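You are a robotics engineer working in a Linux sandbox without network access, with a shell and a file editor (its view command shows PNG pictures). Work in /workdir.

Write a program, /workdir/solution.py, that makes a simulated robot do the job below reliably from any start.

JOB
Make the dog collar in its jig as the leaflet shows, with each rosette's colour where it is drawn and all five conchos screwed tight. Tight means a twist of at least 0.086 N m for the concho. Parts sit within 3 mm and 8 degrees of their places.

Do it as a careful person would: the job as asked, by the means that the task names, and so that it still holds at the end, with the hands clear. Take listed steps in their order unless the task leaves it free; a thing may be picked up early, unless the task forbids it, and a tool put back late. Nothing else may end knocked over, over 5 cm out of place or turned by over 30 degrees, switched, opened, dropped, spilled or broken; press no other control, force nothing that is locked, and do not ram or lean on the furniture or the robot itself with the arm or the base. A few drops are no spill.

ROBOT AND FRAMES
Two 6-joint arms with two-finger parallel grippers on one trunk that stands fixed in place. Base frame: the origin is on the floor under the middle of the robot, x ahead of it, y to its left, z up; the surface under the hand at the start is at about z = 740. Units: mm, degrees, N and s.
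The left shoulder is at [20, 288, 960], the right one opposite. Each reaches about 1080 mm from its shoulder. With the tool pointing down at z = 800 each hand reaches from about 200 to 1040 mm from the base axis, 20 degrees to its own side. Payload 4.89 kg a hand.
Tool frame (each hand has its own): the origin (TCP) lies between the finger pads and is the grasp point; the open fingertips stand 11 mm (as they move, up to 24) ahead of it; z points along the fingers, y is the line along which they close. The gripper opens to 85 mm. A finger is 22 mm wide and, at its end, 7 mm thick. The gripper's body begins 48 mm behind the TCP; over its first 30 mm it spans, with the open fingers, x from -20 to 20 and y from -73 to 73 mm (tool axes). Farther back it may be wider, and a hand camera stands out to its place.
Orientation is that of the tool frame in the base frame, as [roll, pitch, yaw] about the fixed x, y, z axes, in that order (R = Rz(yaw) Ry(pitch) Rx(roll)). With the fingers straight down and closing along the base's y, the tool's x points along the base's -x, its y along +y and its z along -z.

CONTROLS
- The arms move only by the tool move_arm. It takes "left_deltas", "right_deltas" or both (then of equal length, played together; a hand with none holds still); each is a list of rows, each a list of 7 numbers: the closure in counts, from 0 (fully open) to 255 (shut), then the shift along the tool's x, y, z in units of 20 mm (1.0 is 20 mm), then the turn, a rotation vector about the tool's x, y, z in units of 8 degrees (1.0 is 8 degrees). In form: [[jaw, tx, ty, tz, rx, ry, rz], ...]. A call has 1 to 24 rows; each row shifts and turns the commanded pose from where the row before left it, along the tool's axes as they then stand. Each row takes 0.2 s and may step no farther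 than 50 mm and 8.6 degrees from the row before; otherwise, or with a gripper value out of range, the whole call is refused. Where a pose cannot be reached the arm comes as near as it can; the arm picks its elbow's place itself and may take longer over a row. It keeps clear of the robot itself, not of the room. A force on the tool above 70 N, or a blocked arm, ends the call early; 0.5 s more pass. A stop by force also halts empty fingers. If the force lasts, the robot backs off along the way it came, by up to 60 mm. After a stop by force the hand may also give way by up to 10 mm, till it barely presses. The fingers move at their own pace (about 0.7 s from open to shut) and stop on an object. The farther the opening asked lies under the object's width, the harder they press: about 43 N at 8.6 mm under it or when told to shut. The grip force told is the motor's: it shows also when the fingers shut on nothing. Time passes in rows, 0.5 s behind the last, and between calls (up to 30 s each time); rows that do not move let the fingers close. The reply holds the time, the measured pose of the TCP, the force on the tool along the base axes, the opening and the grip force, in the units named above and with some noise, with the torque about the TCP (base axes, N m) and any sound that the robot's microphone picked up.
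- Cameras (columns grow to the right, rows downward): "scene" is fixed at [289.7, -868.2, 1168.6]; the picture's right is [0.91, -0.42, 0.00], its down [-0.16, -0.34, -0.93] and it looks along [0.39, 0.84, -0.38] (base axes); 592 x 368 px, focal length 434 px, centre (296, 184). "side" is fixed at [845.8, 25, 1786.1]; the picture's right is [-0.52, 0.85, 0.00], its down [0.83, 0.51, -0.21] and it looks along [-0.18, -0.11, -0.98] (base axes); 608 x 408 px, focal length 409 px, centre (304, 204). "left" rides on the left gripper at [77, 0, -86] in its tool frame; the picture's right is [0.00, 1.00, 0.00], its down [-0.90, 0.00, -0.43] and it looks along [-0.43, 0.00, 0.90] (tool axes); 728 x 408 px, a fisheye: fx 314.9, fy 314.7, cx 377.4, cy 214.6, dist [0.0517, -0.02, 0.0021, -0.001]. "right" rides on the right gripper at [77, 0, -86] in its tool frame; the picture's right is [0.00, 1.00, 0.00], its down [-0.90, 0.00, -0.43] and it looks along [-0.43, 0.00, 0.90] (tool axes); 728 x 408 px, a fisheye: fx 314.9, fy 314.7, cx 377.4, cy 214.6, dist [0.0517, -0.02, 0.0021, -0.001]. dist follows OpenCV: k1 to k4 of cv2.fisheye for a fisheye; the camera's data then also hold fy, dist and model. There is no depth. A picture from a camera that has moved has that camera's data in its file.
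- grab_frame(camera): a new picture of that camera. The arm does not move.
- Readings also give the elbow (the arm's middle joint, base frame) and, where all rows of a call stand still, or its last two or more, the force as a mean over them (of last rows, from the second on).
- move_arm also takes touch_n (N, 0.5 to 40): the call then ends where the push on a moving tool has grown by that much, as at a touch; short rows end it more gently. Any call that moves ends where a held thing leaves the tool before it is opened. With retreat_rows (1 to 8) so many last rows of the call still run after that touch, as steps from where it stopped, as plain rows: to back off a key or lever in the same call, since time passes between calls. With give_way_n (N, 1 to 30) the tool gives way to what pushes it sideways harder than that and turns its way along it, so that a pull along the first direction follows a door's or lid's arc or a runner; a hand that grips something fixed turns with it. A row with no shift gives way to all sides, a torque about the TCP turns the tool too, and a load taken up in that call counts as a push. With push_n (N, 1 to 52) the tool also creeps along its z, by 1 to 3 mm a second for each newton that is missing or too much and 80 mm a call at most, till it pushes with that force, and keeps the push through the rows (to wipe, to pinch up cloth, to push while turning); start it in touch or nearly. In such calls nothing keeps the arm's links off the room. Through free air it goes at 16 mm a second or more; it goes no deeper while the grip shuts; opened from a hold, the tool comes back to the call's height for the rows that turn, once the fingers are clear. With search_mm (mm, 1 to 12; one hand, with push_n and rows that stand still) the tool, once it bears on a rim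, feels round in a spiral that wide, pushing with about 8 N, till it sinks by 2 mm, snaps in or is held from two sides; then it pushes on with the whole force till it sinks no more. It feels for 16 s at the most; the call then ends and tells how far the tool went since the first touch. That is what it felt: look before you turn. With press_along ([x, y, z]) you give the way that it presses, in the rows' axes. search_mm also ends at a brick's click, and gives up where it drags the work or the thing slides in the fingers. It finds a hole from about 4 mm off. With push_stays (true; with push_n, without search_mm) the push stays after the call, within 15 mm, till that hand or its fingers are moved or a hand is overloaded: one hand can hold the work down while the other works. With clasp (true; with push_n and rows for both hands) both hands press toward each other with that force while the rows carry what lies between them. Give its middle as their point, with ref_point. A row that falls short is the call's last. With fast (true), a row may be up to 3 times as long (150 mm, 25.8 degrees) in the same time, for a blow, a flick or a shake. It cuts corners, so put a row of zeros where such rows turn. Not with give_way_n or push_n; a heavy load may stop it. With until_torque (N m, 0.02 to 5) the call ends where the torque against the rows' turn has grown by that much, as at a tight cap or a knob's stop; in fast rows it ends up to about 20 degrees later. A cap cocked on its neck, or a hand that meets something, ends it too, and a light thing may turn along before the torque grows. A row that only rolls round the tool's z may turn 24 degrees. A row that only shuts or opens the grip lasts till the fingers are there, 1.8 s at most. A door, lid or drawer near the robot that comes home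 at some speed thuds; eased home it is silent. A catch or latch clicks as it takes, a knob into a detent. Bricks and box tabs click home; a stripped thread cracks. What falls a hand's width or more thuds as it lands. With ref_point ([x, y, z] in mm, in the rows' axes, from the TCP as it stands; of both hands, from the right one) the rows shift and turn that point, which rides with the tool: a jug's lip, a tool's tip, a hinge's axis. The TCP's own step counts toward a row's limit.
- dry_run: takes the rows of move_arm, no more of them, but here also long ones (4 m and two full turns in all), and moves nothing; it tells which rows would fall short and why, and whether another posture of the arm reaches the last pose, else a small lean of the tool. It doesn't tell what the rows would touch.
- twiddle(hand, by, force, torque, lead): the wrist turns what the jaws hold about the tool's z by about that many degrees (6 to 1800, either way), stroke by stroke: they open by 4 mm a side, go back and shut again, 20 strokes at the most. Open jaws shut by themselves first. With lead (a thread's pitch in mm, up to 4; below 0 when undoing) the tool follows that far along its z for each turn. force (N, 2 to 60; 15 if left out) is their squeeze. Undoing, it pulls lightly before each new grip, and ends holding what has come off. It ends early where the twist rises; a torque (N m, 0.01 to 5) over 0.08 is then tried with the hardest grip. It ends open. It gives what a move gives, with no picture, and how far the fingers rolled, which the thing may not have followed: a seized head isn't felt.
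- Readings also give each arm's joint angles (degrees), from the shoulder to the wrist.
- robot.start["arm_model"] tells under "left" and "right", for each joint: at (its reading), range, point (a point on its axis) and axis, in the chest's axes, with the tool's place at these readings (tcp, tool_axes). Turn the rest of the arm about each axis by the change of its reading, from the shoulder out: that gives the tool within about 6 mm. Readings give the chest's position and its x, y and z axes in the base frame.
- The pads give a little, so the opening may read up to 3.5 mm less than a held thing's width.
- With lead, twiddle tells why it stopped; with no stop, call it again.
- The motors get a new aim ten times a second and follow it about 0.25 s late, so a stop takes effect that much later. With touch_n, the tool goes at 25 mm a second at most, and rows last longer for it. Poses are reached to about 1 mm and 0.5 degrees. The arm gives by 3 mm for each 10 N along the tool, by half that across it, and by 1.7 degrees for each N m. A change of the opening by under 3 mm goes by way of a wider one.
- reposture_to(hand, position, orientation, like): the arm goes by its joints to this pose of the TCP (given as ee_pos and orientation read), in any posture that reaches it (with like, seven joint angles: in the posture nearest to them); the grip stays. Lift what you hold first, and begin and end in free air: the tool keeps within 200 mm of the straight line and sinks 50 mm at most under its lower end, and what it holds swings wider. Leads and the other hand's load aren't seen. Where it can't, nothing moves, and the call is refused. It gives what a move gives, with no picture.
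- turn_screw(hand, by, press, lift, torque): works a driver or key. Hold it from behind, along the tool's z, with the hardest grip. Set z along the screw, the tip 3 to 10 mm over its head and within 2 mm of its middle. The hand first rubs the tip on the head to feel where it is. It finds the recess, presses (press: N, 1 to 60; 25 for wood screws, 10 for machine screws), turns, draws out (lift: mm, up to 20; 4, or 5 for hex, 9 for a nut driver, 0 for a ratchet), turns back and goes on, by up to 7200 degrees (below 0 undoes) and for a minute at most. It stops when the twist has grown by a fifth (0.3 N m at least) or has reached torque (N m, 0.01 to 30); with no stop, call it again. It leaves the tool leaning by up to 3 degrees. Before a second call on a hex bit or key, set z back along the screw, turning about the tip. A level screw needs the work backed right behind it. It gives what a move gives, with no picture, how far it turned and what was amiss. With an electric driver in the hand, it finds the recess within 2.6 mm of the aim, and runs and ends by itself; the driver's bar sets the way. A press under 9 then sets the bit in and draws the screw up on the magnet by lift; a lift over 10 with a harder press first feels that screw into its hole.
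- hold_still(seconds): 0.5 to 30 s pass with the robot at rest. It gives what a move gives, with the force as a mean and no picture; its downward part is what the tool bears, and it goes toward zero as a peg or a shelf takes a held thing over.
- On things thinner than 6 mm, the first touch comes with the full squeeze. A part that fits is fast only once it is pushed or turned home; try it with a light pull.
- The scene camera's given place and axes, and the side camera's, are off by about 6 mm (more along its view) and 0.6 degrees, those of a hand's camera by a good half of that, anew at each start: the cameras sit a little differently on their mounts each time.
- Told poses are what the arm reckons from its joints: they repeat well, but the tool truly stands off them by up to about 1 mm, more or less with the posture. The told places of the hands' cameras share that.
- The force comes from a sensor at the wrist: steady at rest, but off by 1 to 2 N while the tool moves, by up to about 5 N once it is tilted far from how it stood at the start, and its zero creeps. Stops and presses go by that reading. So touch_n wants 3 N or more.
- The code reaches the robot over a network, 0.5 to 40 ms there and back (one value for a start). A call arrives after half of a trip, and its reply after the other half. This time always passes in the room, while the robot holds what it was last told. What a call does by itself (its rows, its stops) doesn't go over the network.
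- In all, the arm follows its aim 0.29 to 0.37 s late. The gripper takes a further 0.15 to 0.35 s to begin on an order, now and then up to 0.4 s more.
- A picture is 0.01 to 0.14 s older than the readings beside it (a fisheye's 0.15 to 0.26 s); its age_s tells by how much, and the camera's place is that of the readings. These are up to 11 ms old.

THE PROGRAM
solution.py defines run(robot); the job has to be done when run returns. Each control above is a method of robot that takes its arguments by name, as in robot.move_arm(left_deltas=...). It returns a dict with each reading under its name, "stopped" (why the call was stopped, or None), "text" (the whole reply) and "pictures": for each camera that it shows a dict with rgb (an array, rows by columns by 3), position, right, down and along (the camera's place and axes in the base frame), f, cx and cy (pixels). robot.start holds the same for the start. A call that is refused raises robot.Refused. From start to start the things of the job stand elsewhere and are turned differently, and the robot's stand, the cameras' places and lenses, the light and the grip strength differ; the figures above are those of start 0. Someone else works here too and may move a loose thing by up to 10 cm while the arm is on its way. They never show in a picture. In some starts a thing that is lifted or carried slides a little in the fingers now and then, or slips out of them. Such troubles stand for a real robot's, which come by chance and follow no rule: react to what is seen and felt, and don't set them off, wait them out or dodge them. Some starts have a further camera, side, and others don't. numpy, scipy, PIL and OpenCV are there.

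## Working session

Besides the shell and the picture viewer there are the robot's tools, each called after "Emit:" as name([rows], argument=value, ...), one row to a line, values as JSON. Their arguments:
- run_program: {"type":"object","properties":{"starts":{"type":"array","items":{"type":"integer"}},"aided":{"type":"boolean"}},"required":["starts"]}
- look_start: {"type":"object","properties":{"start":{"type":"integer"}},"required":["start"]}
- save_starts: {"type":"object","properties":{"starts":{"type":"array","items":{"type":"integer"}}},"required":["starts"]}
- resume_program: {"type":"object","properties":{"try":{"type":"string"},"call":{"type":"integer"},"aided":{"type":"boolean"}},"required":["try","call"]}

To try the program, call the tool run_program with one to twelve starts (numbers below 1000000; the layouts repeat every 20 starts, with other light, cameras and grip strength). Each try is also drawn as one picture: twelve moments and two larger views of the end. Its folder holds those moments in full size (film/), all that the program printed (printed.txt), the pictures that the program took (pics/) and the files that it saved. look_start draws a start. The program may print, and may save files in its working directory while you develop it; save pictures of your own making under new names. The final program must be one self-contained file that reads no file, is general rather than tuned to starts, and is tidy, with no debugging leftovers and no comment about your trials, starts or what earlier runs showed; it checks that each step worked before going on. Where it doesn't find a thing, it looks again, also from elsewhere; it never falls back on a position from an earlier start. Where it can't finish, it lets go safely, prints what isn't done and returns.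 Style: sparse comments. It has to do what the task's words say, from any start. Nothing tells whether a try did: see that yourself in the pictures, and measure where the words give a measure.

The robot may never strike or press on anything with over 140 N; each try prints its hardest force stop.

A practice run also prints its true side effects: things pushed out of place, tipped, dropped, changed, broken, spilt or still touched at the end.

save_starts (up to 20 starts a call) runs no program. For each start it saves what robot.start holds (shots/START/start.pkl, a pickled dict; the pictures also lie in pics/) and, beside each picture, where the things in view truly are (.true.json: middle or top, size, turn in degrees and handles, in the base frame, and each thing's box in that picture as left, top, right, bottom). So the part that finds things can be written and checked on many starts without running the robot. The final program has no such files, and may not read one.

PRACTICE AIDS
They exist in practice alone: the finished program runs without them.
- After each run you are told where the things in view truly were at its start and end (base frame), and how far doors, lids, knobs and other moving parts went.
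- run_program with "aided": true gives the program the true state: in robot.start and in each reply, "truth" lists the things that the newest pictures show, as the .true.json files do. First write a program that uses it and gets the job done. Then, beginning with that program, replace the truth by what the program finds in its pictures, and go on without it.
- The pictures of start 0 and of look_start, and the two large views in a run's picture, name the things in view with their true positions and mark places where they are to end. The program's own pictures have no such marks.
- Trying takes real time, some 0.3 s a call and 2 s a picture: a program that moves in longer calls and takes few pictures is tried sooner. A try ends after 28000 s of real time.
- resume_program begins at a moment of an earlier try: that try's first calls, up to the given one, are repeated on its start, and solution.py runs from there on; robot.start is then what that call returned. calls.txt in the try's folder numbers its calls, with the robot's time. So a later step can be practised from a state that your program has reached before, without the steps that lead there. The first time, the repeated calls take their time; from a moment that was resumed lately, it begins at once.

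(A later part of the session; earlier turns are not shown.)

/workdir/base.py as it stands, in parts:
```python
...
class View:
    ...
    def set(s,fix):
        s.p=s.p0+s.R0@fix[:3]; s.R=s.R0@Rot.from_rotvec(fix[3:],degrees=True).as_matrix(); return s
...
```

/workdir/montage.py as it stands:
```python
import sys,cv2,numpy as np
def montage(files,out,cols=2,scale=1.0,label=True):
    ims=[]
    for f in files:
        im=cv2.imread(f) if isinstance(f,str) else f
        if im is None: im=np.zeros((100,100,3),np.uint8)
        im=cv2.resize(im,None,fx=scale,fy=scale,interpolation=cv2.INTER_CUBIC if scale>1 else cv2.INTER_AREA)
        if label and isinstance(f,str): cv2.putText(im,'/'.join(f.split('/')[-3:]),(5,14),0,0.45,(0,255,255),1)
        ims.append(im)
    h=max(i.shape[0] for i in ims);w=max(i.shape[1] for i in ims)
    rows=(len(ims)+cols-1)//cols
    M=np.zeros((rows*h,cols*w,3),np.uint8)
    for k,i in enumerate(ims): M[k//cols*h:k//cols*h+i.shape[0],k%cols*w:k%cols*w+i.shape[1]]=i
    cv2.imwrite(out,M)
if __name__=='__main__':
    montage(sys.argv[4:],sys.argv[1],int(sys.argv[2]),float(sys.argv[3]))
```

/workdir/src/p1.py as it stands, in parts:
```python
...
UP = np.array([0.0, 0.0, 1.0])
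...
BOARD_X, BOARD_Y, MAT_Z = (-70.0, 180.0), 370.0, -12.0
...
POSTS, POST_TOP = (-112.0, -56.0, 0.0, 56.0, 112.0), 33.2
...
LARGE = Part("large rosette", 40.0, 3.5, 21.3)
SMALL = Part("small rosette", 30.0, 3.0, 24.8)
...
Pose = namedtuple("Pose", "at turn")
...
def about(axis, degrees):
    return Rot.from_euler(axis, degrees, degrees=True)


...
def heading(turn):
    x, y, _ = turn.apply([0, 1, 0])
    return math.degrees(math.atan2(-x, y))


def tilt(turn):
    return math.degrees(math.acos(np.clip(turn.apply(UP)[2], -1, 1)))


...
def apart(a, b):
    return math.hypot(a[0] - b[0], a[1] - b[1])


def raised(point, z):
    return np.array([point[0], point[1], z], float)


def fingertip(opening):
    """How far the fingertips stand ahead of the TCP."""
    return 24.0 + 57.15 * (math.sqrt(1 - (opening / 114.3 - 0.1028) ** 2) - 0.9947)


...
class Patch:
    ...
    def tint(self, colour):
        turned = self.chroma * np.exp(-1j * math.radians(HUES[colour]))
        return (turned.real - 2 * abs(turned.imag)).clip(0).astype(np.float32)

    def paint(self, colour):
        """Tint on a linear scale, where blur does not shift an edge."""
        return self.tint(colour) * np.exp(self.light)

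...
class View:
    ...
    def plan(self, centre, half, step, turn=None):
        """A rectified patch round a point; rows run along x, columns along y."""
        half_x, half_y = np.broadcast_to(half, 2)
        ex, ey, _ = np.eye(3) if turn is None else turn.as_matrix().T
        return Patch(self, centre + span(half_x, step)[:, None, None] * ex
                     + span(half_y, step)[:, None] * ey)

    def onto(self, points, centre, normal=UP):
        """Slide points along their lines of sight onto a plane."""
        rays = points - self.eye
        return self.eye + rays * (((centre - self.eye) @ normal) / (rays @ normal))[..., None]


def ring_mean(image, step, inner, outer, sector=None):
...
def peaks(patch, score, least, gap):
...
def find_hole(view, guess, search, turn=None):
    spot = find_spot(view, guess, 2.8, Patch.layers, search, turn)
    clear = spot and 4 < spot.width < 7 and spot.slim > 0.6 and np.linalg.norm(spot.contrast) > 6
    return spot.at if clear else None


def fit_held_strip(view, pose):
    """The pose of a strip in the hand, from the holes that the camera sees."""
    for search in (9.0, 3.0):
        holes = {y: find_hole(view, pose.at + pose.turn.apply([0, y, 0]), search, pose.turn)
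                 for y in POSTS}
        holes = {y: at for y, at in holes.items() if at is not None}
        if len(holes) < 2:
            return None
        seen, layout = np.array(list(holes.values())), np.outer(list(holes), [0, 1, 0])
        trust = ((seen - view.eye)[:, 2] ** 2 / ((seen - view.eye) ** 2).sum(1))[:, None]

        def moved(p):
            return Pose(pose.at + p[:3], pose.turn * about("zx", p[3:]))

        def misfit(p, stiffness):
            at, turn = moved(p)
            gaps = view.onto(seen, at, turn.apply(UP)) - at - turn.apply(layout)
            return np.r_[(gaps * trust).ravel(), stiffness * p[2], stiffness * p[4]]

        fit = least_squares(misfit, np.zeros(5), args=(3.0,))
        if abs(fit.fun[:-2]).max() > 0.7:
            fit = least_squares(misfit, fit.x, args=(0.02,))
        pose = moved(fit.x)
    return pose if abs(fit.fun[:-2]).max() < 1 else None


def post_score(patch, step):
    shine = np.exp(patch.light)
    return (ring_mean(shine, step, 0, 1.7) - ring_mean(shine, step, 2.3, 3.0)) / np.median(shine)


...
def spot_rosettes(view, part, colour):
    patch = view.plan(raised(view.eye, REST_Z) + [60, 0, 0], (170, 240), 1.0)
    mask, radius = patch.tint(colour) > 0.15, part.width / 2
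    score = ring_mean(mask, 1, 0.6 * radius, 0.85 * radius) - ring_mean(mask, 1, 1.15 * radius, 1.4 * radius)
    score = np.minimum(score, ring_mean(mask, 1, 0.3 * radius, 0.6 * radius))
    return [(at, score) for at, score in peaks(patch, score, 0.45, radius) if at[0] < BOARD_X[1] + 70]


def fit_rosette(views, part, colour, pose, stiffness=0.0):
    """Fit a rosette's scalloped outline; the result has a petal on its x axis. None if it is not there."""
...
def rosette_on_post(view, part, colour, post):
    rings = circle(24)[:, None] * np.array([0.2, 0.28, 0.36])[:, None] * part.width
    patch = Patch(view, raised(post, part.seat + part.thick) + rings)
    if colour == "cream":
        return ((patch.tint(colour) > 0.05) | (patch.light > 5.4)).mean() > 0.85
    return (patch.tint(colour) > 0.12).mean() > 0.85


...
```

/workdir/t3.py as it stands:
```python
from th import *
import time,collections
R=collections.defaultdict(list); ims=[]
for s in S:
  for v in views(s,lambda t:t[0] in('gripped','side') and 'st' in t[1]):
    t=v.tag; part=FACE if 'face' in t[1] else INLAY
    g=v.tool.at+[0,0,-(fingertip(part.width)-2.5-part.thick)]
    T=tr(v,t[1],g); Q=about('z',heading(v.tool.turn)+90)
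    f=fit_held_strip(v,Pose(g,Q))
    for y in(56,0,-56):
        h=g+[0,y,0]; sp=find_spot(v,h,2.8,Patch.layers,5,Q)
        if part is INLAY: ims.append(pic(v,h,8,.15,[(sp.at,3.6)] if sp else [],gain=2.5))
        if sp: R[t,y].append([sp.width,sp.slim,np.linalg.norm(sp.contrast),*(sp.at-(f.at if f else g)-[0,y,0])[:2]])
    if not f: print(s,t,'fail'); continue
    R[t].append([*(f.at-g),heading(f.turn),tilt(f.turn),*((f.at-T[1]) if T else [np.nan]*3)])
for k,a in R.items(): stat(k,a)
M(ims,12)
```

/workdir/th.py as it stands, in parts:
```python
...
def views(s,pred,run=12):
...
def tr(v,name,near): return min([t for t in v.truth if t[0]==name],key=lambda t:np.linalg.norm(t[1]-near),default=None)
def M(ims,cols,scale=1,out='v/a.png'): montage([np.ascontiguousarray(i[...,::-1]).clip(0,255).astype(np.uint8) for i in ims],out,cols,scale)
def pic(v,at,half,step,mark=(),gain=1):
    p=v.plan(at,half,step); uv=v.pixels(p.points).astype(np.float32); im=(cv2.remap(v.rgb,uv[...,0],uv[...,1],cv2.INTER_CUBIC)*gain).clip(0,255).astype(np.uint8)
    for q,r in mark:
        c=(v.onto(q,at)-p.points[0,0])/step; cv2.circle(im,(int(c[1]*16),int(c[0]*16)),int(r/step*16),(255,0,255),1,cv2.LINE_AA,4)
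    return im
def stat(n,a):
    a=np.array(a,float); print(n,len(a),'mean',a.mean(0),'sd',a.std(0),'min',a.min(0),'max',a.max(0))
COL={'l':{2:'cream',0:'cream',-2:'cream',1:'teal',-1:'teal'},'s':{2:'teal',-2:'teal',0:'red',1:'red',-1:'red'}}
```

```bash
cd /workdir && python3 - <<'E'
s=open('src/p1.py').read()
a=s.index('def fit_held_strip('); b=s.index('def post_score(')
s=s[:a]+'''def fit_held_strip(view, pose):
    """The pose of a strip in the hand, from its holes. The fingers leave it free to slide and pitch."""
    holes = {y: find_hole(view, pose.at + pose.turn.apply([0, y, 0]), 14, pose.turn) for y in POSTS}
    holes = {y: at for y, at in holes.items() if at is not None}
    if not holes:
        return None
    seen, layout = np.array(list(holes.values())), np.outer(list(holes), [0, 1, 0])
    trust = (seen - view.eye)[:, 2] ** 2 / ((seen - view.eye) ** 2).sum(1)

    def moved(p):
        return Pose(pose.at + pose.turn.apply([0, p[0], p[1]]), pose.turn * about("x", p[2]))

    def misfit(p, stiffness):
        at, turn = moved(p)
        gaps = (view.onto(seen, at, turn.apply(UP)) - at - turn.apply(layout)) @ turn.apply([0, 1, 0])
        return np.r_[gaps * trust, stiffness * p * [0.1, 1, 1]]

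    fit = least_squares(misfit, np.zeros(3), args=(3.0,))
    if abs(fit.fun).max() > 0.7:
        fit = least_squares(misfit, fit.x, args=(0.03,))
    return moved(fit.x) if abs(fit.fun).max() < 1 else None


'''+s[b:]
open('src/p1.py','w').write(s)
E
python3 t3.py | grep -v '), '
cat > t5.py <<'E'
from th import *
import time,collections
R=collections.defaultdict(list); ims=[]
PEG={(115,330):(LARGE,'cream'),(-30,330):(LARGE,'cream'),(40,260):(LARGE,'cream'),(40,-260):(LARGE,'teal'),(40,-330):(LARGE,'teal'),(-30,260):(SMALL,'red'),(40,330):(SMALL,'red'),(115,-330):(SMALL,'red'),(-30,-260):(SMALL,'teal'),(-30,-330):(SMALL,'teal')}
for s in S10:
  for v in views(s,'survey',10):
    if abs(v.eye[1])<200: continue
    for part,col in sorted(set(PEG.values())):
        t0=time.time(); F=spot_rosettes(v,part,col); R['t'].append([time.time()-t0])
        for at,sc in F:
            k=min(PEG,key=lambda k:apart(k,at))
            t0=time.time(); f=fit_rosette([v],part,col,Pose(raised(at,9+part.thick),Rot.identity()),1.0); R['t2'].append([time.time()-t0])
            if apart(k,at)>6 or PEG[k]!=(part,col): print(s,'false',part.name,col,at,round(sc,2),v.eye,PEG[k][0].name,PEG[k][1],f is not None); continue
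            R[part.name,col].append([*(at[:2]-k),sc])
            if f: R['fit',part.name,col].append([*(f.at[:2]-k),f.at[2],heading(f.turn),tilt(f.turn)])
            else: print(s,'nofit',k,v.eye)
        for k in PEG:
            if PEG[k]==(part,col) and v.plan(raised(k,12),20,2).seen.all() and not any(apart(k,a)<6 for a,_ in F): print(s,'missed',k,col,v.eye)
for k,a in R.items(): stat(k,a)
E
python3 t5.py
```

```text
('gripped', 'face strap') 12 mean [-0.   -0.01 -0.01 -0.01  0.01  0.18  0.17  1.19] sd [0.   0.87 0.01 0.08 0.01 0.31 0.18 0.29] min [-0.   -1.29 -0.02 -0.1   0.   -0.32 -0.19  0.6 ] max [0.   2.   0.   0.1  0.02 0.71 0.39 1.53]
('side', 'face strap') 12 mean [-0.    0.09 -0.01 -0.02  0.01  0.14  0.19  1.48] sd [0.   0.94 0.01 0.07 0.01 0.42 0.34 0.43] min [-0.   -1.51 -0.03 -0.1   0.   -0.59 -0.81  0.69] max [0.   2.11 0.01 0.1  0.02 0.72 0.62 2.03]
('gripped', 'inlay strip') 12 mean [-0.    1.43  1.66  0.02  0.68  0.13  1.53  2.48] sd [0.   4.16 5.55 0.09 2.21 0.32 4.25 5.59] min [-0.   -1.23 -0.03 -0.1   0.   -0.36 -0.32  0.49] max [ 0.   14.96 20.08  0.2   8.    0.69 15.59 21.02]
('side', 'inlay strip') 12 mean [-0.    0.26 -0.02 -0.02  0.01  0.11  0.24  0.88] sd [0.   0.87 0.01 0.15 0.01 0.31 0.35 0.44] min [-0.   -0.79 -0.03 -0.4   0.   -0.51 -0.16  0.23] max [0.   1.99 0.01 0.2  0.03 0.72 0.89 1.42]
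0 false large rosette cream [ 83.94 129.12  10.  ] 0.5 [-95.06 253.12 310.53] large rosette cream False
0 missed (115, 330) cream [-95.06 253.12 310.53]
0 missed (40, 260) cream [-95.06 253.12 310.53]
0 missed (40, -260) teal [-95.06 253.12 310.53]
0 missed (40, -330) teal [-95.06 253.12 310.53]
0 nofit (40, 330) [-95.06 253.12 310.53]
0 missed (-30, -260) teal [-95.06 253.12 310.53]
0 false large rosette cream [84.94 87.32 10.  ] 0.59 [ 64.94 253.32 310.33] large rosette cream False
0 false large rosette cream [218.94 474.32  10.  ] 0.56 [ 64.94 253.32 310.33] large rosette cream False
0 false large rosette cream [84.94 49.32 10.  ] 0.47 [ 64.94 253.32 310.33] large rosette cream False
0 false large rosette cream [83.94 13.32 10.  ] 0.47 [ 64.94 253.32 310.33] large rosette cream False
0 false large rosette cream [ 87.94 107.32  10.  ] 0.45 [ 64.94 253.32 310.33] large rosette cream False
0 missed (-30, 330) cream [ 64.94 253.32 310.33]
0 missed (40, 260) cream [ 64.94 253.32 310.33]
0 nofit (40, 330) [ 64.94 253.32 310.33]
0 false large rosette cream [ 84.94 -22.99  10.  ] 0.51 [ -99.06 -252.99  312.81] large rosette teal False
0 false large rosette cream [ -21.06 -199.99   10.  ] 0.47 [ -99.06 -252.99  312.81] small rosette teal False
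0 missed (40, 260) cream [ -99.06 -252.99  312.81]
0 false large rosette teal [ -31.06 -330.99   10.  ] 0.68 [ -99.06 -252.99  312.81] small rosette teal False
0 false large rosette teal [ -31.06 -260.99   10.  ] 0.67 [ -99.06 -252.99  312.81] small rosette teal True
0 nofit (115, -330) [ -99.06 -252.99  312.81]
0 missed (-30, 260) red [ -99.06 -252.99  312.81]
0 false small rosette teal [  35.94 -253.99   10.  ] 0.51 [ -99.06 -252.99  312.81] large rosette teal True
0 false small rosette teal [  33.94 -325.99   10.  ] 0.51 [ -99.06 -252.99  312.81] large rosette teal True
0 false small rosette teal [  46.94 -333.99   10.  ] 0.51 [ -99.06 -252.99  312.81] large rosette teal True
0 false small rosette teal [  43.94 -266.99   10.  ] 0.51 [ -99.06 -252.99  312.81] large rosette teal True
0 false large rosette cream [ 89.65 -32.99  10.  ] 0.46 [  60.65 -252.99  312.52] large rosette teal False
0 false large rosette teal [ -30.35 -330.99   10.  ] 0.69 [  60.65 -252.99  312.52] small rosette teal True
0 false large rosette teal [ -30.35 -260.99   10.  ] 0.65 [  60.65 -252.99  312.52] small rosette teal True
0 false small rosette teal [  33.65 -256.99   10.  ] 0.52 [  60.65 -252.99  312.52] large rosette teal True
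0 false small rosette teal [  33.65 -333.99   10.  ] 0.52 [  60.65 -252.99  312.52] large rosette teal True
0 false small rosette teal [  45.65 -324.99   10.  ] 0.49 [  60.65 -252.99  312.52] large rosette teal True
0 false small rosette teal [  45.65 -265.99   10.  ] 0.48 [  60.65 -252.99  312.52] large rosette teal True
2 false large rosette cream [-13.97 189.78  10.  ] 0.59 [-89.97 248.78 302.47] small rosette red False
2 false large rosette cream [ 85.03 128.78  10.  ] 0.52 [-89.97 248.78 302.47] large rosette cream False
2 missed (115, 330) cream [-89.97 248.78 302.47]
2 missed (40, 260) cream [-89.97 248.78 302.47]
2 missed (40, -260) teal [-89.97 248.78 302.47]
2 missed (40, -330) teal [-89.97 248.78 302.47]
2 nofit (40, 330) [-89.97 248.78 302.47]
2 missed (-30, -260) teal [-89.97 248.78 302.47]
2 false large rosette cream [85.04 87.59 10.  ] 0.55 [ 70.04 249.59 302.47] large rosette cream False
2 false large rosette cream [217.04 470.59  10.  ] 0.52 [ 70.04 249.59 302.47] large rosette cream False
2 false large rosette cream [85.04 13.59 10.  ] 0.45 [ 70.04 249.59 302.47] large rosette cream False
2 false large rosette cream [85.04 50.59 10.  ] 0.45 [ 70.04 249.59 302.47] large rosette cream False
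2 missed (-30, 330) cream [ 70.04 249.59 302.47]
2 missed (40, 260) cream [ 70.04 249.59 302.47]
2 false large rosette cream [ 85.   -22.89  10.  ] 0.48 [ -96.   -249.89  313.74] large rosette teal False
2 missed (40, 260) cream [ -96.   -249.89  313.74]
2 nofit (40, -330) [ -96.   -249.89  313.74]
2 false large rosette teal [ -31.   -330.89   10.  ] 0.65 [ -96.   -249.89  313.74] small rosette teal True
2 false large rosette teal [ -31.   -260.89   10.  ] 0.64 [ -96.   -249.89  313.74] small rosette teal False
2 nofit (115, -330) [ -96.   -249.89  313.74]
2 missed (-30, 260) red [ -96.   -249.89  313.74]
2 false small rosette teal [  33.   -326.89   10.  ] 0.52 [ -96.   -249.89  313.74] large rosette teal True
2 false small rosette teal [  47.   -333.89   10.  ] 0.52 [ -96.   -249.89  313.74] large rosette teal True
2 false small rosette teal [  47.   -261.89   10.  ] 0.5 [ -96.   -249.89  313.74] large rosette teal True
2 false small rosette teal [  33.   -255.89   10.  ] 0.46 [ -96.   -249.89  313.74] large rosette teal True
2 false large rosette cream [ 89.1 -33.   10. ] 0.51 [  64.1  -250.    313.34] large rosette teal False
2 false large rosette teal [ -29.9 -330.    10. ] 0.64 [  64.1  -250.    313.34] small rosette teal True
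2 false large rosette teal [ -30.9 -259.    10. ] 0.62 [  64.1  -250.    313.34] small rosette teal True
2 nofit (115, -330) [  64.1  -250.    313.34]
2 false small rosette teal [  34.1 -333.    10. ] 0.52 [  64.1  -250.    313.34] large rosette teal True
2 false small rosette teal [  46.1 -262.    10. ] 0.52 [  64.1  -250.    313.34] large rosette teal True
2 false small rosette teal [  47.1 -325.    10. ] 0.5 [  64.1  -250.    313.34] large rosette teal True
4 nofit (115, 330) [-95.64 252.53 307.13]
4 false large rosette cream [-12.64 197.53  10.  ] 0.59 [-95.64 252.53 307.13] small rosette red False
4 false large rosette cream [ 12.36 196.53  10.  ] 0.59 [-95.64 252.53 307.13] large rosette cream False
4 false large rosette cream [ 87.36 129.53  10.  ] 0.54 [-95.64 252.53 307.13] large rosette cream False
4 missed (40, -260) teal [-95.64 252.53 307.13]
4 missed (-30, -260) teal [-95.64 252.53 307.13]
4 false large rosette cream [ 84.76 127.33  10.  ] 0.63 [ 63.76 252.33 306.63] large rosette cream False
4 false large rosette cream [85.76 89.33 10.  ] 0.56 [ 63.76 252.33 306.63] large rosette cream False
4 false large rosette cream [85.76 49.33 10.  ] 0.48 [ 63.76 252.33 306.63] large rosette cream False
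4 false large rosette cream [84.76 13.33 10.  ] 0.47 [ 63.76 252.33 306.63] large rosette cream False
4 nofit (40, 330) [ 63.76 252.33 306.63]
4 false large rosette cream [ 85.56 -29.82  10.  ] 0.5 [ -96.44 -248.82  317.95] large rosette teal False
4 false large rosette cream [   5.56 -199.82   10.  ] 0.48 [ -96.44 -248.82  317.95] large rosette teal False
4 false large rosette cream [85.56 -9.82 10.  ] 0.48 [ -96.44 -248.82  317.95] large rosette teal False
4 missed (40, 260) cream [ -96.44 -248.82  317.95]
4 false large rosette teal [ -31.44 -330.82   10.  ] 0.64 [ -96.44 -248.82  317.95] small rosette teal True
4 false large rosette teal [ -30.44 -260.82   10.  ] 0.64 [ -96.44 -248.82  317.95] small rosette teal False
4 nofit (115, -330) [ -96.44 -248.82  317.95]
4 missed (-30, 260) red [ -96.44 -248.82  317.95]
4 nofit (-30, -330) [ -96.44 -248.82  317.95]
4 nofit (-30, -260) [ -96.44 -248.82  317.95]
4 false small rosette teal [  36.56 -253.82   10.  ] 0.52 [ -96.44 -248.82  317.95] large rosette teal True
4 false small rosette teal [  44.56 -335.82   10.  ] 0.51 [ -96.44 -248.82  317.95] large rosette teal True
4 false small rosette teal [  44.56 -266.82   10.  ] 0.51 [ -96.44 -248.82  317.95] large rosette teal True
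4 false small rosette teal [  35.56 -323.82   10.  ] 0.48 [ -96.44 -248.82  317.95] large rosette teal True
4 false large rosette cream [ 85.56 -87.52  10.  ] 0.58 [  63.56 -249.52  317.15] large rosette teal False
4 false large rosette cream [  84.56 -127.52   10.  ] 0.57 [  63.56 -249.52  317.15] large rosette teal False
4 false large rosette cream [ 85.56 -30.52  10.  ] 0.48 [  63.56 -249.52  317.15] large rosette teal False
4 false large rosette teal [ -30.44 -330.52   10.  ] 0.67 [  63.56 -249.52  317.15] small rosette teal True
4 false large rosette teal [ -30.44 -260.52   10.  ] 0.64 [  63.56 -249.52  317.15] small rosette teal True
4 false small rosette teal [  33.56 -257.52   10.  ] 0.53 [  63.56 -249.52  317.15] large rosette teal True
4 false small rosette teal [  36.56 -336.52   10.  ] 0.51 [  63.56 -249.52  317.15] large rosette teal True
4 false small rosette teal [  45.56 -324.52   10.  ] 0.49 [  63.56 -249.52  317.15] large rosette teal True
4 false small rosette teal [  47.56 -263.52   10.  ] 0.45 [  63.56 -249.52  317.15] large rosette teal True
5 false large rosette cream [  7.96 193.73  10.  ] 0.56 [-93.04 247.73 313.59] large rosette cream False
5 missed (40, -260) teal [-93.04 247.73 313.59]
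5 missed (40, -330) teal [-93.04 247.73 313.59]
5 nofit (-30, 260) [-93.04 247.73 313.59]
5 nofit (40, 330) [-93.04 247.73 313.59]
5 missed (-30, -260) teal [-93.04 247.73 313.59]
5 false large rosette cream [ 85.26 127.63  10.  ] 0.62 [ 67.26 248.63 313.89] large rosette cream False
5 false large rosette cream [85.26 89.63 10.  ] 0.56 [ 67.26 248.63 313.89] large rosette cream False
5 false large rosette cream [85.26 47.63 10.  ] 0.5 [ 67.26 248.63 313.89] large rosette cream False
5 false large rosette cream [85.26  9.63 10.  ] 0.49 [ 67.26 248.63 313.89] large rosette cream False
5 false large rosette cream [226.26 488.63  10.  ] 0.46 [ 67.26 248.63 313.89] large rosette cream False
5 missed (-30, 330) cream [ 67.26 248.63 313.89]
5 missed (40, 260) cream [ 67.26 248.63 313.89]
5 nofit (40, 330) [ 67.26 248.63 313.89]
5 false large rosette cream [ 85.05 -16.    10.  ] 0.49 [ -92.95 -250.    308.26] large rosette teal False
5 missed (40, 260) cream [ -92.95 -250.    308.26]
5 false large rosette teal [ -30.95 -331.     10.  ] 0.62 [ -92.95 -250.    308.26] small rosette teal True
5 false large rosette teal [ -30.95 -261.     10.  ] 0.61 [ -92.95 -250.    308.26] small rosette teal True
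5 missed (-30, 260) red [ -92.95 -250.    308.26]
5 false small rosette teal [  44.05 -337.     10.  ] 0.52 [ -92.95 -250.    308.26] large rosette teal True
5 false small rosette teal [  47.05 -262.     10.  ] 0.51 [ -92.95 -250.    308.26] large rosette teal True
5 false small rosette teal [  35.05 -325.     10.  ] 0.51 [ -92.95 -250.    308.26] large rosette teal True
5 false large rosette cream [  84.15 -126.8    10.  ] 0.59 [  66.15 -249.8   307.96] large rosette teal False
5 false large rosette cream [ 85.15 -87.8   10.  ] 0.53 [  66.15 -249.8   307.96] large rosette teal False
5 false large rosette cream [ 85.15 -35.8   10.  ] 0.47 [  66.15 -249.8   307.96] large rosette teal False
5 false large rosette teal [ -30.85 -259.8    10.  ] 0.65 [  66.15 -249.8   307.96] small rosette teal True
5 false large rosette teal [ -30.85 -329.8    10.  ] 0.65 [  66.15 -249.8   307.96] small rosette teal True
5 nofit (115, -330) [  66.15 -249.8   307.96]
5 false small rosette teal [  34.15 -333.8    10.  ] 0.52 [  66.15 -249.8   307.96] large rosette teal True
5 false small rosette teal [  34.15 -258.8    10.  ] 0.52 [  66.15 -249.8   307.96] large rosette teal True
5 false small rosette teal [  46.15 -324.8    10.  ] 0.49 [  66.15 -249.8   307.96] large rosette teal True
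9 false large rosette cream [ 10.38 197.19  10.  ] 0.59 [-95.62 248.19 309.81] large rosette cream False
9 false large rosette cream [-12.62 197.19  10.  ] 0.54 [-95.62 248.19 309.81] small rosette red False
9 false large rosette cream [84.38 11.19 10.  ] 0.47 [-95.62 248.19 309.81] large rosette cream False
9 missed (40, -260) teal [-95.62 248.19 309.81]
9 missed (40, -330) teal [-95.62 248.19 309.81]
9 nofit (40, 330) [-95.62 248.19 309.81]
9 missed (-30, -260) teal [-95.62 248.19 309.81]
9 false large rosette cream [ -9.71 197.28  10.  ] 0.61 [ 64.29 247.28 309.91] small rosette red False
9 false large rosette cream [ 10.29 198.28  10.  ] 0.61 [ 64.29 247.28 309.91] large rosette cream False
9 false large rosette cream [89.29 14.28 10.  ] 0.47 [ 64.29 247.28 309.91] large rosette cream False
9 false large rosette cream [ -13.82 -199.68   10.  ] 0.47 [ -95.82 -253.68  307.75] small rosette teal False
9 false large rosette cream [  12.18 -199.68   10.  ] 0.46 [ -95.82 -253.68  307.75] large rosette teal False
9 missed (40, 260) cream [ -95.82 -253.68  307.75]
9 false large rosette teal [ -30.82 -329.68   10.  ] 0.67 [ -95.82 -253.68  307.75] small rosette teal False
9 false large rosette teal [ -30.82 -260.68   10.  ] 0.64 [ -95.82 -253.68  307.75] small rosette teal False
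9 missed (-30, 260) red [ -95.82 -253.68  307.75]
9 nofit (-30, -330) [ -95.82 -253.68  307.75]
9 nofit (-30, -260) [ -95.82 -253.68  307.75]
9 false small rosette teal [  46.18 -333.68   10.  ] 0.52 [ -95.82 -253.68  307.75] large rosette teal True
9 false small rosette teal [  33.18 -255.68   10.  ] 0.51 [ -95.82 -253.68  307.75] large rosette teal True
9 false small rosette teal [  47.18 -262.68   10.  ] 0.51 [ -95.82 -253.68  307.75] large rosette teal True
9 false small rosette teal [  33.18 -325.68   10.  ] 0.5 [ -95.82 -253.68  307.75] large rosette teal True
9 false large rosette teal [ -30.93 -330.57   10.  ] 0.66 [  64.07 -254.57  308.31] small rosette teal True
9 false large rosette teal [ -30.93 -260.57   10.  ] 0.64 [  64.07 -254.57  308.31] small rosette teal True
9 nofit (115, -330) [  64.07 -254.57  308.31]
9 false small rosette teal [  34.07 -257.57   10.  ] 0.52 [  64.07 -254.57  308.31] large rosette teal True
9 false small rosette teal [  37.07 -336.57   10.  ] 0.52 [  64.07 -254.57  308.31] large rosette teal True
9 false small rosette teal [  43.07 -322.57   10.  ] 0.5 [  64.07 -254.57  308.31] large rosette teal True
10 false large rosette cream [-13.11 193.69  10.  ] 0.56 [-93.11 252.69 306.95] small rosette red False
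10 false large rosette cream [ 83.89 128.69  10.  ] 0.5 [-93.11 252.69 306.95] large rosette cream False
10 missed (115, 330) cream [-93.11 252.69 306.95]
10 missed (40, 260) cream [-93.11 252.69 306.95]
10 missed (40, -260) teal [-93.11 252.69 306.95]
10 nofit (40, 330) [-93.11 252.69 306.95]
10 missed (-30, -260) teal [-93.11 252.69 306.95]
10 false large rosette cream [177.49 483.39  10.  ] 0.53 [ 67.49 253.39 307.25] large rosette cream False
10 missed (-30, 330) cream [ 67.49 253.39 307.25]
10 missed (40, 260) cream [ 67.49 253.39 307.25]
10 false small rosette red [-0.51 65.39 10.  ] 0.64 [ 67.49 253.39 307.25] small rosette red False
10 false small rosette red [-1.51 19.39 10.  ] 0.52 [ 67.49 253.39 307.25] small rosette red False
10 false large rosette cream [ 85.64 -25.04  10.  ] 0.47 [ -97.36 -248.04  306.9 ] large rosette teal False
10 missed (40, 260) cream [ -97.36 -248.04  306.9 ]
10 false large rosette teal [ -31.36 -331.04   10.  ] 0.63 [ -97.36 -248.04  306.9 ] small rosette teal False
10 false large rosette teal [ -31.36 -261.04   10.  ] 0.61 [ -97.36 -248.04  306.9 ] small rosette teal False
10 nofit (115, -330) [ -97.36 -248.04  306.9 ]
10 missed (-30, 260) red [ -97.36 -248.04  306.9 ]
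10 nofit (-30, -330) [ -97.36 -248.04  306.9 ]
10 nofit (-30, -260) [ -97.36 -248.04  306.9 ]
10 false small rosette teal [  46.64 -334.04   10.  ] 0.52 [ -97.36 -248.04  306.9 ] large rosette teal True
10 false small rosette teal [  46.64 -264.04   10.  ] 0.52 [ -97.36 -248.04  306.9 ] large rosette teal True
10 false small rosette teal [  33.64 -256.04   10.  ] 0.5 [ -97.36 -248.04  306.9 ] large rosette teal True
10 false small rosette teal [  33.64 -326.04   10.  ] 0.5 [ -97.36 -248.04  306.9 ] large rosette teal True
10 false large rosette teal [ -30.56 -330.04   10.  ] 0.65 [  62.44 -248.04  307.1 ] small rosette teal True
10 false large rosette teal [ -30.56 -261.04   10.  ] 0.6 [  62.44 -248.04  307.1 ] small rosette teal False
10 nofit (115, -330) [  62.44 -248.04  307.1 ]
10 nofit (-30, -260) [  62.44 -248.04  307.1 ]
10 false small rosette teal [  34.44 -258.04   10.  ] 0.51 [  62.44 -248.04  307.1 ] large rosette teal True
10 false small rosette teal [  42.44 -336.04   10.  ] 0.51 [  62.44 -248.04  307.1 ] large rosette teal True
14 false large rosette cream [ 11.68 195.61  10.  ] 0.59 [-94.32 250.61 308.05] large rosette cream False
14 false large rosette cream [-13.32 196.61  10.  ] 0.58 [-94.32 250.61 308.05] small rosette red False
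14 false large rosette cream [84.68 10.61 10.  ] 0.52 [-94.32 250.61 308.05] large rosette cream False
14 missed (40, -260) teal [-94.32 250.61 308.05]
14 missed (40, -330) teal [-94.32 250.61 308.05]
14 missed (-30, -260) teal [-94.32 250.61 308.05]
14 false large rosette cream [ 85.18 127.31  10.  ] 0.64 [ 66.18 251.31 307.44] large rosette cream False
14 false large rosette cream [85.18 86.31 10.  ] 0.58 [ 66.18 251.31 307.44] large rosette cream False
14 false large rosette cream [84.18 11.31 10.  ] 0.49 [ 66.18 251.31 307.44] large rosette cream False
14 false large rosette cream [84.18 47.31 10.  ] 0.48 [ 66.18 251.31 307.44] large rosette cream False
14 missed (40, 260) cream [ 66.18 251.31 307.44]
14 nofit (40, 330) [ 66.18 251.31 307.44]
14 false large rosette cream [  11.28 -199.73   10.  ] 0.46 [ -95.72 -255.73  313.36] large rosette teal False
14 false large rosette cream [  87.28 -139.73   10.  ] 0.46 [ -95.72 -255.73  313.36] large rosette teal False
14 missed (40, 260) cream [ -95.72 -255.73  313.36]
14 false large rosette teal [ -31.72 -330.73   10.  ] 0.65 [ -95.72 -255.73  313.36] small rosette teal False
14 false large rosette teal [ -30.72 -260.73   10.  ] 0.64 [ -95.72 -255.73  313.36] small rosette teal False
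14 nofit (115, -330) [ -95.72 -255.73  313.36]
14 missed (-30, 260) red [ -95.72 -255.73  313.36]
14 nofit (-30, -330) [ -95.72 -255.73  313.36]
14 nofit (-30, -260) [ -95.72 -255.73  313.36]
14 false small rosette teal [  44.28 -336.73   10.  ] 0.52 [ -95.72 -255.73  313.36] large rosette teal True
14 false small rosette teal [  36.28 -253.73   10.  ] 0.52 [ -95.72 -255.73  313.36] large rosette teal True
14 false small rosette teal [  44.28 -266.73   10.  ] 0.51 [ -95.72 -255.73  313.36] large rosette teal True
14 false small rosette teal [  36.28 -323.73   10.  ] 0.51 [ -95.72 -255.73  313.36] large rosette teal True
14 false large rosette cream [ 85.28 -86.14  10.  ] 0.57 [  64.28 -255.14  313.26] large rosette teal False
14 false large rosette cream [  82.28 -127.14   10.  ] 0.52 [  64.28 -255.14  313.26] large rosette teal False
14 false large rosette cream [ 85.28 -34.14  10.  ] 0.45 [  64.28 -255.14  313.26] large rosette teal False
14 false large rosette teal [ -29.72 -331.14   10.  ] 0.67 [  64.28 -255.14  313.26] small rosette teal False
14 false large rosette teal [ -30.72 -261.14   10.  ] 0.64 [  64.28 -255.14  313.26] small rosette teal True
14 nofit (115, -330) [  64.28 -255.14  313.26]
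14 nofit (-30, -330) [  64.28 -255.14  313.26]
14 false small rosette teal [  34.28 -258.14   10.  ] 0.52 [  64.28 -255.14  313.26] large rosette teal True
14 false small rosette teal [  36.28 -336.14   10.  ] 0.52 [  64.28 -255.14  313.26] large rosette teal True
14 false small rosette teal [  45.28 -324.14   10.  ] 0.49 [  64.28 -255.14  313.26] large rosette teal True
18 false large rosette cream [109.04 329.15  10.  ] 0.52 [-94.96 249.15 309.16] large rosette cream True
18 false large rosette cream [85.04 12.15 10.  ] 0.48 [-94.96 249.15 309.16] large rosette cream False
18 false large rosette cream [-11.96 191.15  10.  ] 0.46 [-94.96 249.15 309.16] small rosette red False
18 missed (115, 330) cream [-94.96 249.15 309.16]
18 missed (40, 260) cream [-94.96 249.15 309.16]
18 missed (40, -260) teal [-94.96 249.15 309.16]
18 missed (40, -330) teal [-94.96 249.15 309.16]
18 nofit (-30, 260) [-94.96 249.15 309.16]
18 nofit (40, 330) [-94.96 249.15 309.16]
18 missed (-30, -260) teal [-94.96 249.15 309.16]
18 false large rosette cream [85.64 87.15 10.  ] 0.62 [ 65.64 249.15 309.75] large rosette cream False
18 false large rosette cream [218.64 473.15  10.  ] 0.51 [ 65.64 249.15 309.75] large rosette cream False
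18 missed (-30, 330) cream [ 65.64 249.15 309.75]
18 missed (40, 260) cream [ 65.64 249.15 309.75]
18 false large rosette cream [ 85.51 -10.57  10.  ] 0.48 [ -93.49 -250.57  302.67] large rosette teal False
18 false large rosette cream [  85.51 -127.57   10.  ] 0.45 [ -93.49 -250.57  302.67] large rosette teal False
18 missed (40, 260) cream [ -93.49 -250.57  302.67]
18 false large rosette teal [ -30.49 -330.57   10.  ] 0.63 [ -93.49 -250.57  302.67] small rosette teal False
18 false large rosette teal [ -30.49 -260.57   10.  ] 0.63 [ -93.49 -250.57  302.67] small rosette teal True
18 nofit (115, -330) [ -93.49 -250.57  302.67]
18 false small rosette teal [  33.51 -325.57   10.  ] 0.53 [ -93.49 -250.57  302.67] large rosette teal True
18 false small rosette teal [  47.51 -256.57   10.  ] 0.52 [ -93.49 -250.57  302.67] large rosette teal True
18 false small rosette teal [  46.51 -333.57   10.  ] 0.51 [ -93.49 -250.57  302.67] large rosette teal True
18 false small rosette teal [  33.51 -262.57   10.  ] 0.5 [ -93.49 -250.57  302.67] large rosette teal True
18 false large rosette cream [ 85.01 -80.86  10.  ] 0.59 [  66.01 -250.86  302.27] large rosette teal False
18 false large rosette cream [ 86.01 -32.86  10.  ] 0.53 [  66.01 -250.86  302.27] large rosette teal False
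18 false large rosette teal [ -30.99 -328.86   10.  ] 0.65 [  66.01 -250.86  302.27] small rosette teal True
18 false large rosette teal [ -30.99 -259.86   10.  ] 0.64 [  66.01 -250.86  302.27] small rosette teal True
18 false small rosette teal [  42.01 -335.86   10.  ] 0.52 [  66.01 -250.86  302.27] large rosette teal True
18 false small rosette teal [  46.01 -255.86   10.  ] 0.52 [  66.01 -250.86  302.27] large rosette teal True
t 128 mean [0.06] sd [0.01] min [0.04] max [0.09]
t2 303 mean [0.04] sd [0.02] min [0.] max [0.1]
('large rosette', 'cream') 29 mean [0.03 0.6  0.84] sd [2.02 2.   0.18] min [-2.71 -3.85  0.48] max [4.89 4.33 1.  ]
('fit', 'large rosette', 'cream') 28 mean [-1.59 -1.15 16.78 -0.09  1.52] sd [2.52 1.1  3.62 0.54 0.96] min [-11.11  -3.6   12.41  -1.73   0.51] max [ 2.94  0.59 26.42  0.66  4.54]
('small rosette', 'red') 48 mean [-0.98 -0.33  0.98] sd [0.69 0.76 0.05] min [-2.32 -1.69  0.8 ] max [0.76 2.28 1.  ]
('fit', 'small rosette', 'red') 25 mean [-0.05  0.02 13.78  0.01  1.28] sd [0.95 0.62 1.21 0.92 0.7 ] min [-1.57 -1.12 12.25 -1.48  0.25] max [ 1.84  1.19 16.08  2.57  3.03]
('large rosette', 'teal') 32 mean [-1.57 -0.98  1.  ] sd [0.36 0.78 0.  ] min [-2.44 -2.04  1.  ] max [-0.95  1.14  1.  ]
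('fit', 'large rosette', 'teal') 31 mean [-0.29  0.32 11.67  0.26  1.28] sd [0.63 0.33 0.88 0.52 0.9 ] min [-1.46 -0.19  8.95 -0.71  0.13] max [ 0.63  1.09 12.51  1.62  3.3 ]
('small rosette', 'teal') 32 mean [-1.13 -0.51  0.99] sd [0.36 0.65 0.02] min [-1.82 -1.57  0.91] max [-0.49  1.14  1.  ]
('fit', 'small rosette', 'teal') 22 mean [ 0.52  0.33 11.51 -0.    2.58] sd [0.59 0.37 0.28 1.01 1.24] min [-0.51 -0.33 10.9  -2.59  0.53] max [ 1.31  1.11 11.83  1.9   5.81]
```

```bash
cd /workdir && cat > t6.py <<'E'
from th import *
ims=[]
for s in S:
  V=views(s,lambda t:t[0] in('above','side') and t[1]=='large rosette')
  a=[v for v in V if v.tag[0]=='above' and v.side=='left']; b=[v for v in V if v.tag[0]=='side']
  v=a[0]; ims.append(pic(v,np.array([40,260,12.5]),32,.45))
  v=a[2]; ims.append(pic(v,np.array([-30,330,12.5]),32,.45))
  for v in (b[0],b[1],b[3]): ims.append(pic(v,v.tool.at-[0,0,fingertip(40)-2-3.5],32,.45))
M(ims,10)
E
python3 t6.py
```

```text
(no output)
```

View /workdir/v/a.png

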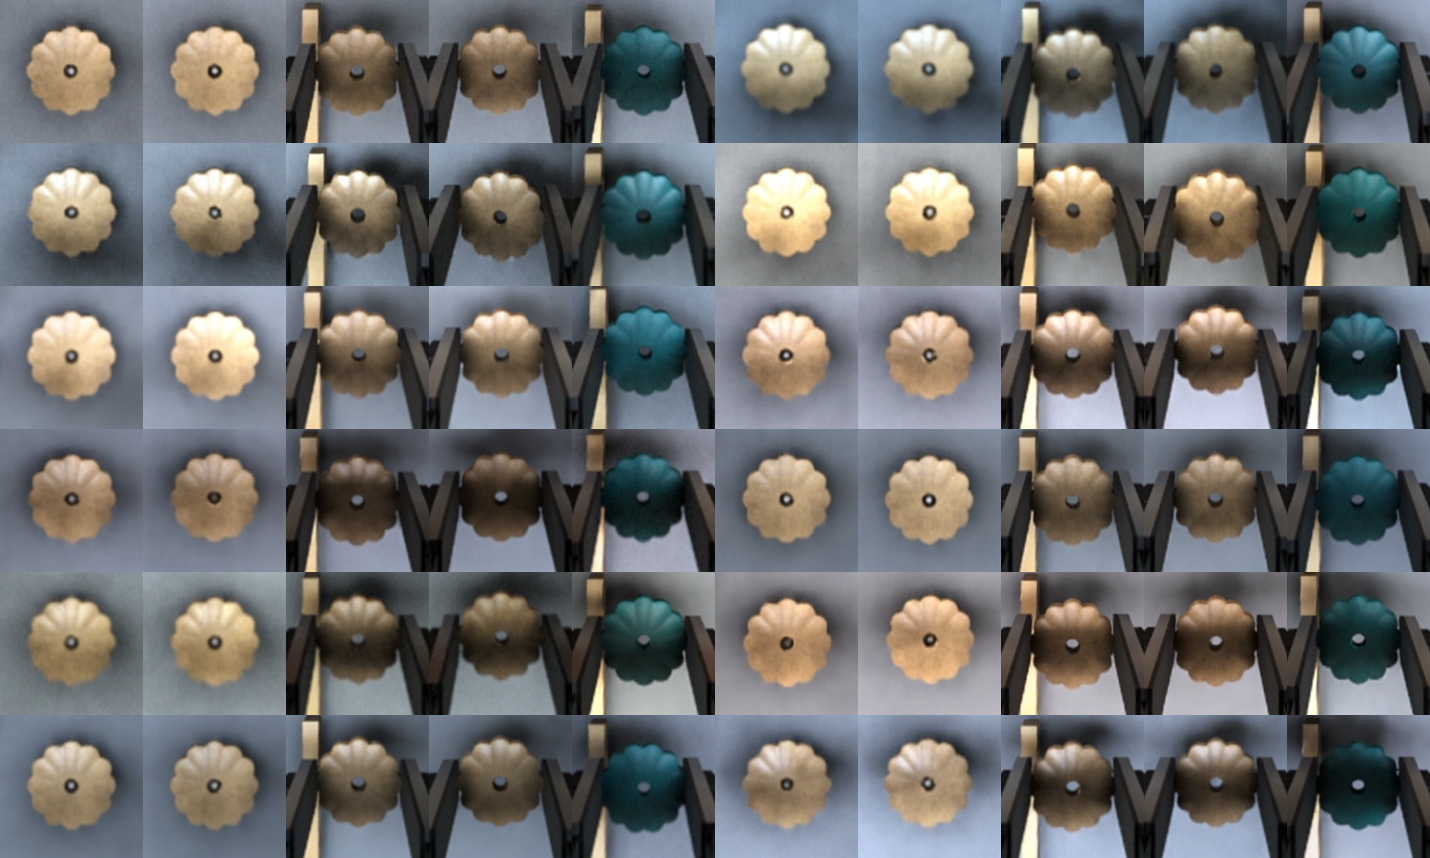

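```bash
cd /workdir && python3 - <<'E'
s=open('src/p1.py').read()
s=s.replace('''    def paint(self, colour):''','''    def shows(self, colour):
        return (self.tint(colour) > 0.12) | ((self.light > 5.42) & (colour == "cream"))

    def paint(self, colour):''')
s=s.replace('''    mask, radius = patch.tint(colour) > 0.15, part.width / 2
    score = ring_mean(mask, 1, 0.6 * radius, 0.85 * radius) - ring_mean(mask, 1, 1.15 * radius, 1.4 * radius)
    score = np.minimum(score, ring_mean(mask, 1, 0.3 * radius, 0.6 * radius))
    return [(at, score) for at, score in peaks(patch, score, 0.45, radius) if at[0] < BOARD_X[1] + 70]
''','''    mask, radius = patch.shows(colour), part.width / 2
    inner, outer, beyond = (ring_mean(mask, 1, a * radius, b * radius)
                            for a, b in ((0.3, 0.6), (0.6, 0.85), (1.2, 1.4)))
    score = np.minimum(inner, outer) - 1.5 * beyond
    return [(at, score) for at, score in peaks(patch, score, 0.5, part.width) if at[0] < BOARD_X[1] + 70]
''')
s=s.replace('''    if colour == "cream":
        return ((patch.tint(colour) > 0.05) | (patch.light > 5.4)).mean() > 0.85
    return (patch.tint(colour) > 0.12).mean() > 0.85''','''    return patch.shows(colour).mean() > 0.85''')
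open('src/p1.py','w').write(s)
E
cat > t5.py <<'E'
from th import *
import time,collections
R=collections.defaultdict(list); ims=[]; N=collections.Counter()
PEG={(115,330):(LARGE,'cream'),(-30,330):(LARGE,'cream'),(40,260):(LARGE,'cream'),(40,-260):(LARGE,'teal'),(40,-330):(LARGE,'teal'),(-30,260):(SMALL,'red'),(40,330):(SMALL,'red'),(115,-330):(SMALL,'red'),(-30,-260):(SMALL,'teal'),(-30,-330):(SMALL,'teal')}
for s in S10:
  for v in views(s,'survey',10):
    if abs(v.eye[1])<200: continue
    for part,col in sorted(set(PEG.values())):
        F=spot_rosettes(v,part,col)
        for at,sc in F:
            k=min(PEG,key=lambda k:apart(k,at))
            if apart(k,at)>6 or PEG[k]!=(part,col): R['false',part.name,col].append([sc,*at[:2]]); continue
            R[part.name,col].append([*(at[:2]-k),sc])
        for k in PEG:
            if PEG[k]==(part,col) and abs(k[1]-v.eye[1])<200 and -100<k[0]-v.eye[0]<220 and v.plan(raised(k,12),20,2).seen.all() and not any(apart(k,a)<6 for a,_ in F): N['missed',k,col,round(v.eye[0],-2)]+=1
for s in S:
  for v in views(s,lambda t:len(t)>1 and 'rosette' in t[1]):
    t=v.tag; part=LARGE if 'large' in t[1] else SMALL
    if t[0]=='above':
        k=min(PEG,key=lambda k:apart(k,v.tool.at)); col=PEG[k][1]
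        f=fit_rosette([v],part,col,Pose(raised(k,9+part.thick)+[2,-2,0],Rot.identity()),3.0)
        if f: R['peg',part.name,col].append([*(f.at[:2]-k),f.at[2]-9-part.thick,heading(f.turn),tilt(f.turn)])
        else: N['nofit peg',s,k]+=1
    elif t[0]=='side':
        col=COL[t[1][0]][t[2]]; g=v.tool.at-[0,0,fingertip(part.width)-2-part.thick]; T=tr(v,t[1],g)
        f=fit_rosette([v],part,col,Pose(g,Rot.identity()),3.0)
        if f: R['held',part.name,col].append([*(f.at-g),heading(f.turn),tilt(f.turn),*((f.at-T[1])[:2] if T else [0,0])])
        else: N['nofit held',s,col,part.name]+=1
    elif t[0]=='placed':
        col=COL[t[1][0]][t[2]]; N['placed',col,part.name,bool(rosette_on_post(v,part,col,[0,56*t[2]])),s==13]+=1
    if t[0]=='side': N['absent',col,part.name,bool(rosette_on_post(v,part,col,[0,56*t[2]]))]+=1
for k,a in R.items(): stat(k,a)
for k in sorted(N,key=str): print(k,N[k])
E
python3 t5.py
```

```text
('large rosette', 'cream') 47 mean [-1.81 -0.19  0.92] sd [1.13 1.25 0.13] min [-3.24 -3.27  0.54] max [1.49 3.33 1.  ]
('false', 'large rosette', 'cream') 16 mean [ 0.54  7.8  33.6 ] sd [  0.02 115.12 159.43] min [   0.51 -179.06 -253.04] max [  0.59  86.36 326.12]
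('small rosette', 'red') 48 mean [-1.06 -0.65  0.97] sd [0.95 0.68 0.07] min [-2.24 -2.04  0.7 ] max [2.26 0.59 1.  ]
('large rosette', 'teal') 32 mean [-2.16 -1.07  1.  ] sd [0.37 0.55 0.  ] min [-2.93 -2.04  1.  ] max [-1.49  0.14  1.  ]
('false', 'large rosette', 'teal') 32 mean [   0.69  -30.47 -295.54] sd [ 0.02  0.44 34.88] min [   0.64  -31.06 -331.14] max [   0.73  -29.56 -259.86]
('small rosette', 'teal') 32 mean [-1.25 -0.85  0.98] sd [0.41 0.67 0.04] min [-2.06 -2.14  0.82] max [-0.56  0.43  1.  ]
('peg', 'large rosette', 'cream') 36 mean [-1.21  0.04  0.01 -0.01  0.28] sd [0.42 0.26 0.09 0.24 0.25] min [-2.3  -0.66 -0.09 -0.48  0.03] max [-0.47  0.61  0.48  0.71  1.31]
('held', 'large rosette', 'cream') 36 mean [-1.08  0.13 -0.42 -0.59  0.67 -0.97 -0.04] sd [1.09 0.37 0.81 2.25 0.61 0.71 0.47] min [ -3.48  -0.61  -2.53 -13.6    0.04  -1.91  -0.84] max [0.59 0.89 1.28 0.79 2.29 0.67 1.03]
('peg', 'small rosette', 'red') 36 mean [-1.02  0.04  0.06 -0.05  0.2 ] sd [0.46 0.27 0.04 0.43 0.17] min [-2.25 -0.58 -0.02 -1.18  0.04] max [-0.41  0.7   0.23  0.77  0.82]
('held', 'small rosette', 'red') 36 mean [-1.16  0.19 -0.2  -0.34  1.01 -0.9  -0.03] sd [0.9  0.26 0.47 2.19 1.15 0.63 0.38] min [ -3.32  -0.44  -2.01 -12.23   0.01  -2.01  -0.73] max [0.67 0.61 0.43 1.65 4.97 1.08 0.66]
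('peg', 'large rosette', 'teal') 24 mean [-0.97 -0.03 -0.07  0.04  0.71] sd [0.42 0.2  0.05 0.25 0.42] min [-2.07 -0.37 -0.26 -0.47  0.12] max [-0.48  0.48 -0.01  0.59  1.8 ]
('held', 'large rosette', 'teal') 24 mean [-0.66  0.1  -0.58 -0.66  0.31 -0.45  0.03] sd [0.78 0.21 0.59 2.97 0.22 0.46 0.34] min [ -2.67  -0.31  -1.78 -14.81   0.01  -0.98  -0.5 ] max [0.57 0.5  0.03 0.52 0.91 0.67 0.55]
('peg', 'small rosette', 'teal') 24 mean [-1.02 -0.05 -0.08  0.09  0.5 ] sd [0.37 0.25 0.04 0.32 0.28] min [-2.14 -0.51 -0.18 -0.81  0.11] max [-0.5   0.36 -0.03  0.88  1.16]
('held', 'small rosette', 'teal') 24 mean [-0.74  0.12 -0.65 -0.04  0.32 -0.64 -0.01] sd [0.77 0.23 0.67 0.49 0.37 0.64 0.32] min [-1.95 -0.35 -1.92 -0.8   0.02 -1.67 -0.61] max [ 0.71  0.55 -0.    1.05  1.45  0.82  0.49]
('absent', 'cream', 'large rosette', False) 36
('absent', 'red', 'small rosette', False) 36
('absent', 'teal', 'large rosette', False) 24
('absent', 'teal', 'small rosette', False) 24
('missed', (-30, 330), 'cream', np.float64(100.0)) 1
('placed', 'cream', 'large rosette', True, False) 33
('placed', 'cream', 'large rosette', True, True) 3
('placed', 'red', 'small rosette', True, False) 33
('placed', 'red', 'small rosette', True, True) 3
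('placed', 'teal', 'large rosette', True, False) 22
('placed', 'teal', 'large rosette', True, True) 2
('placed', 'teal', 'small rosette', True, False) 22
('placed', 'teal', 'small rosette', True, True) 2
```

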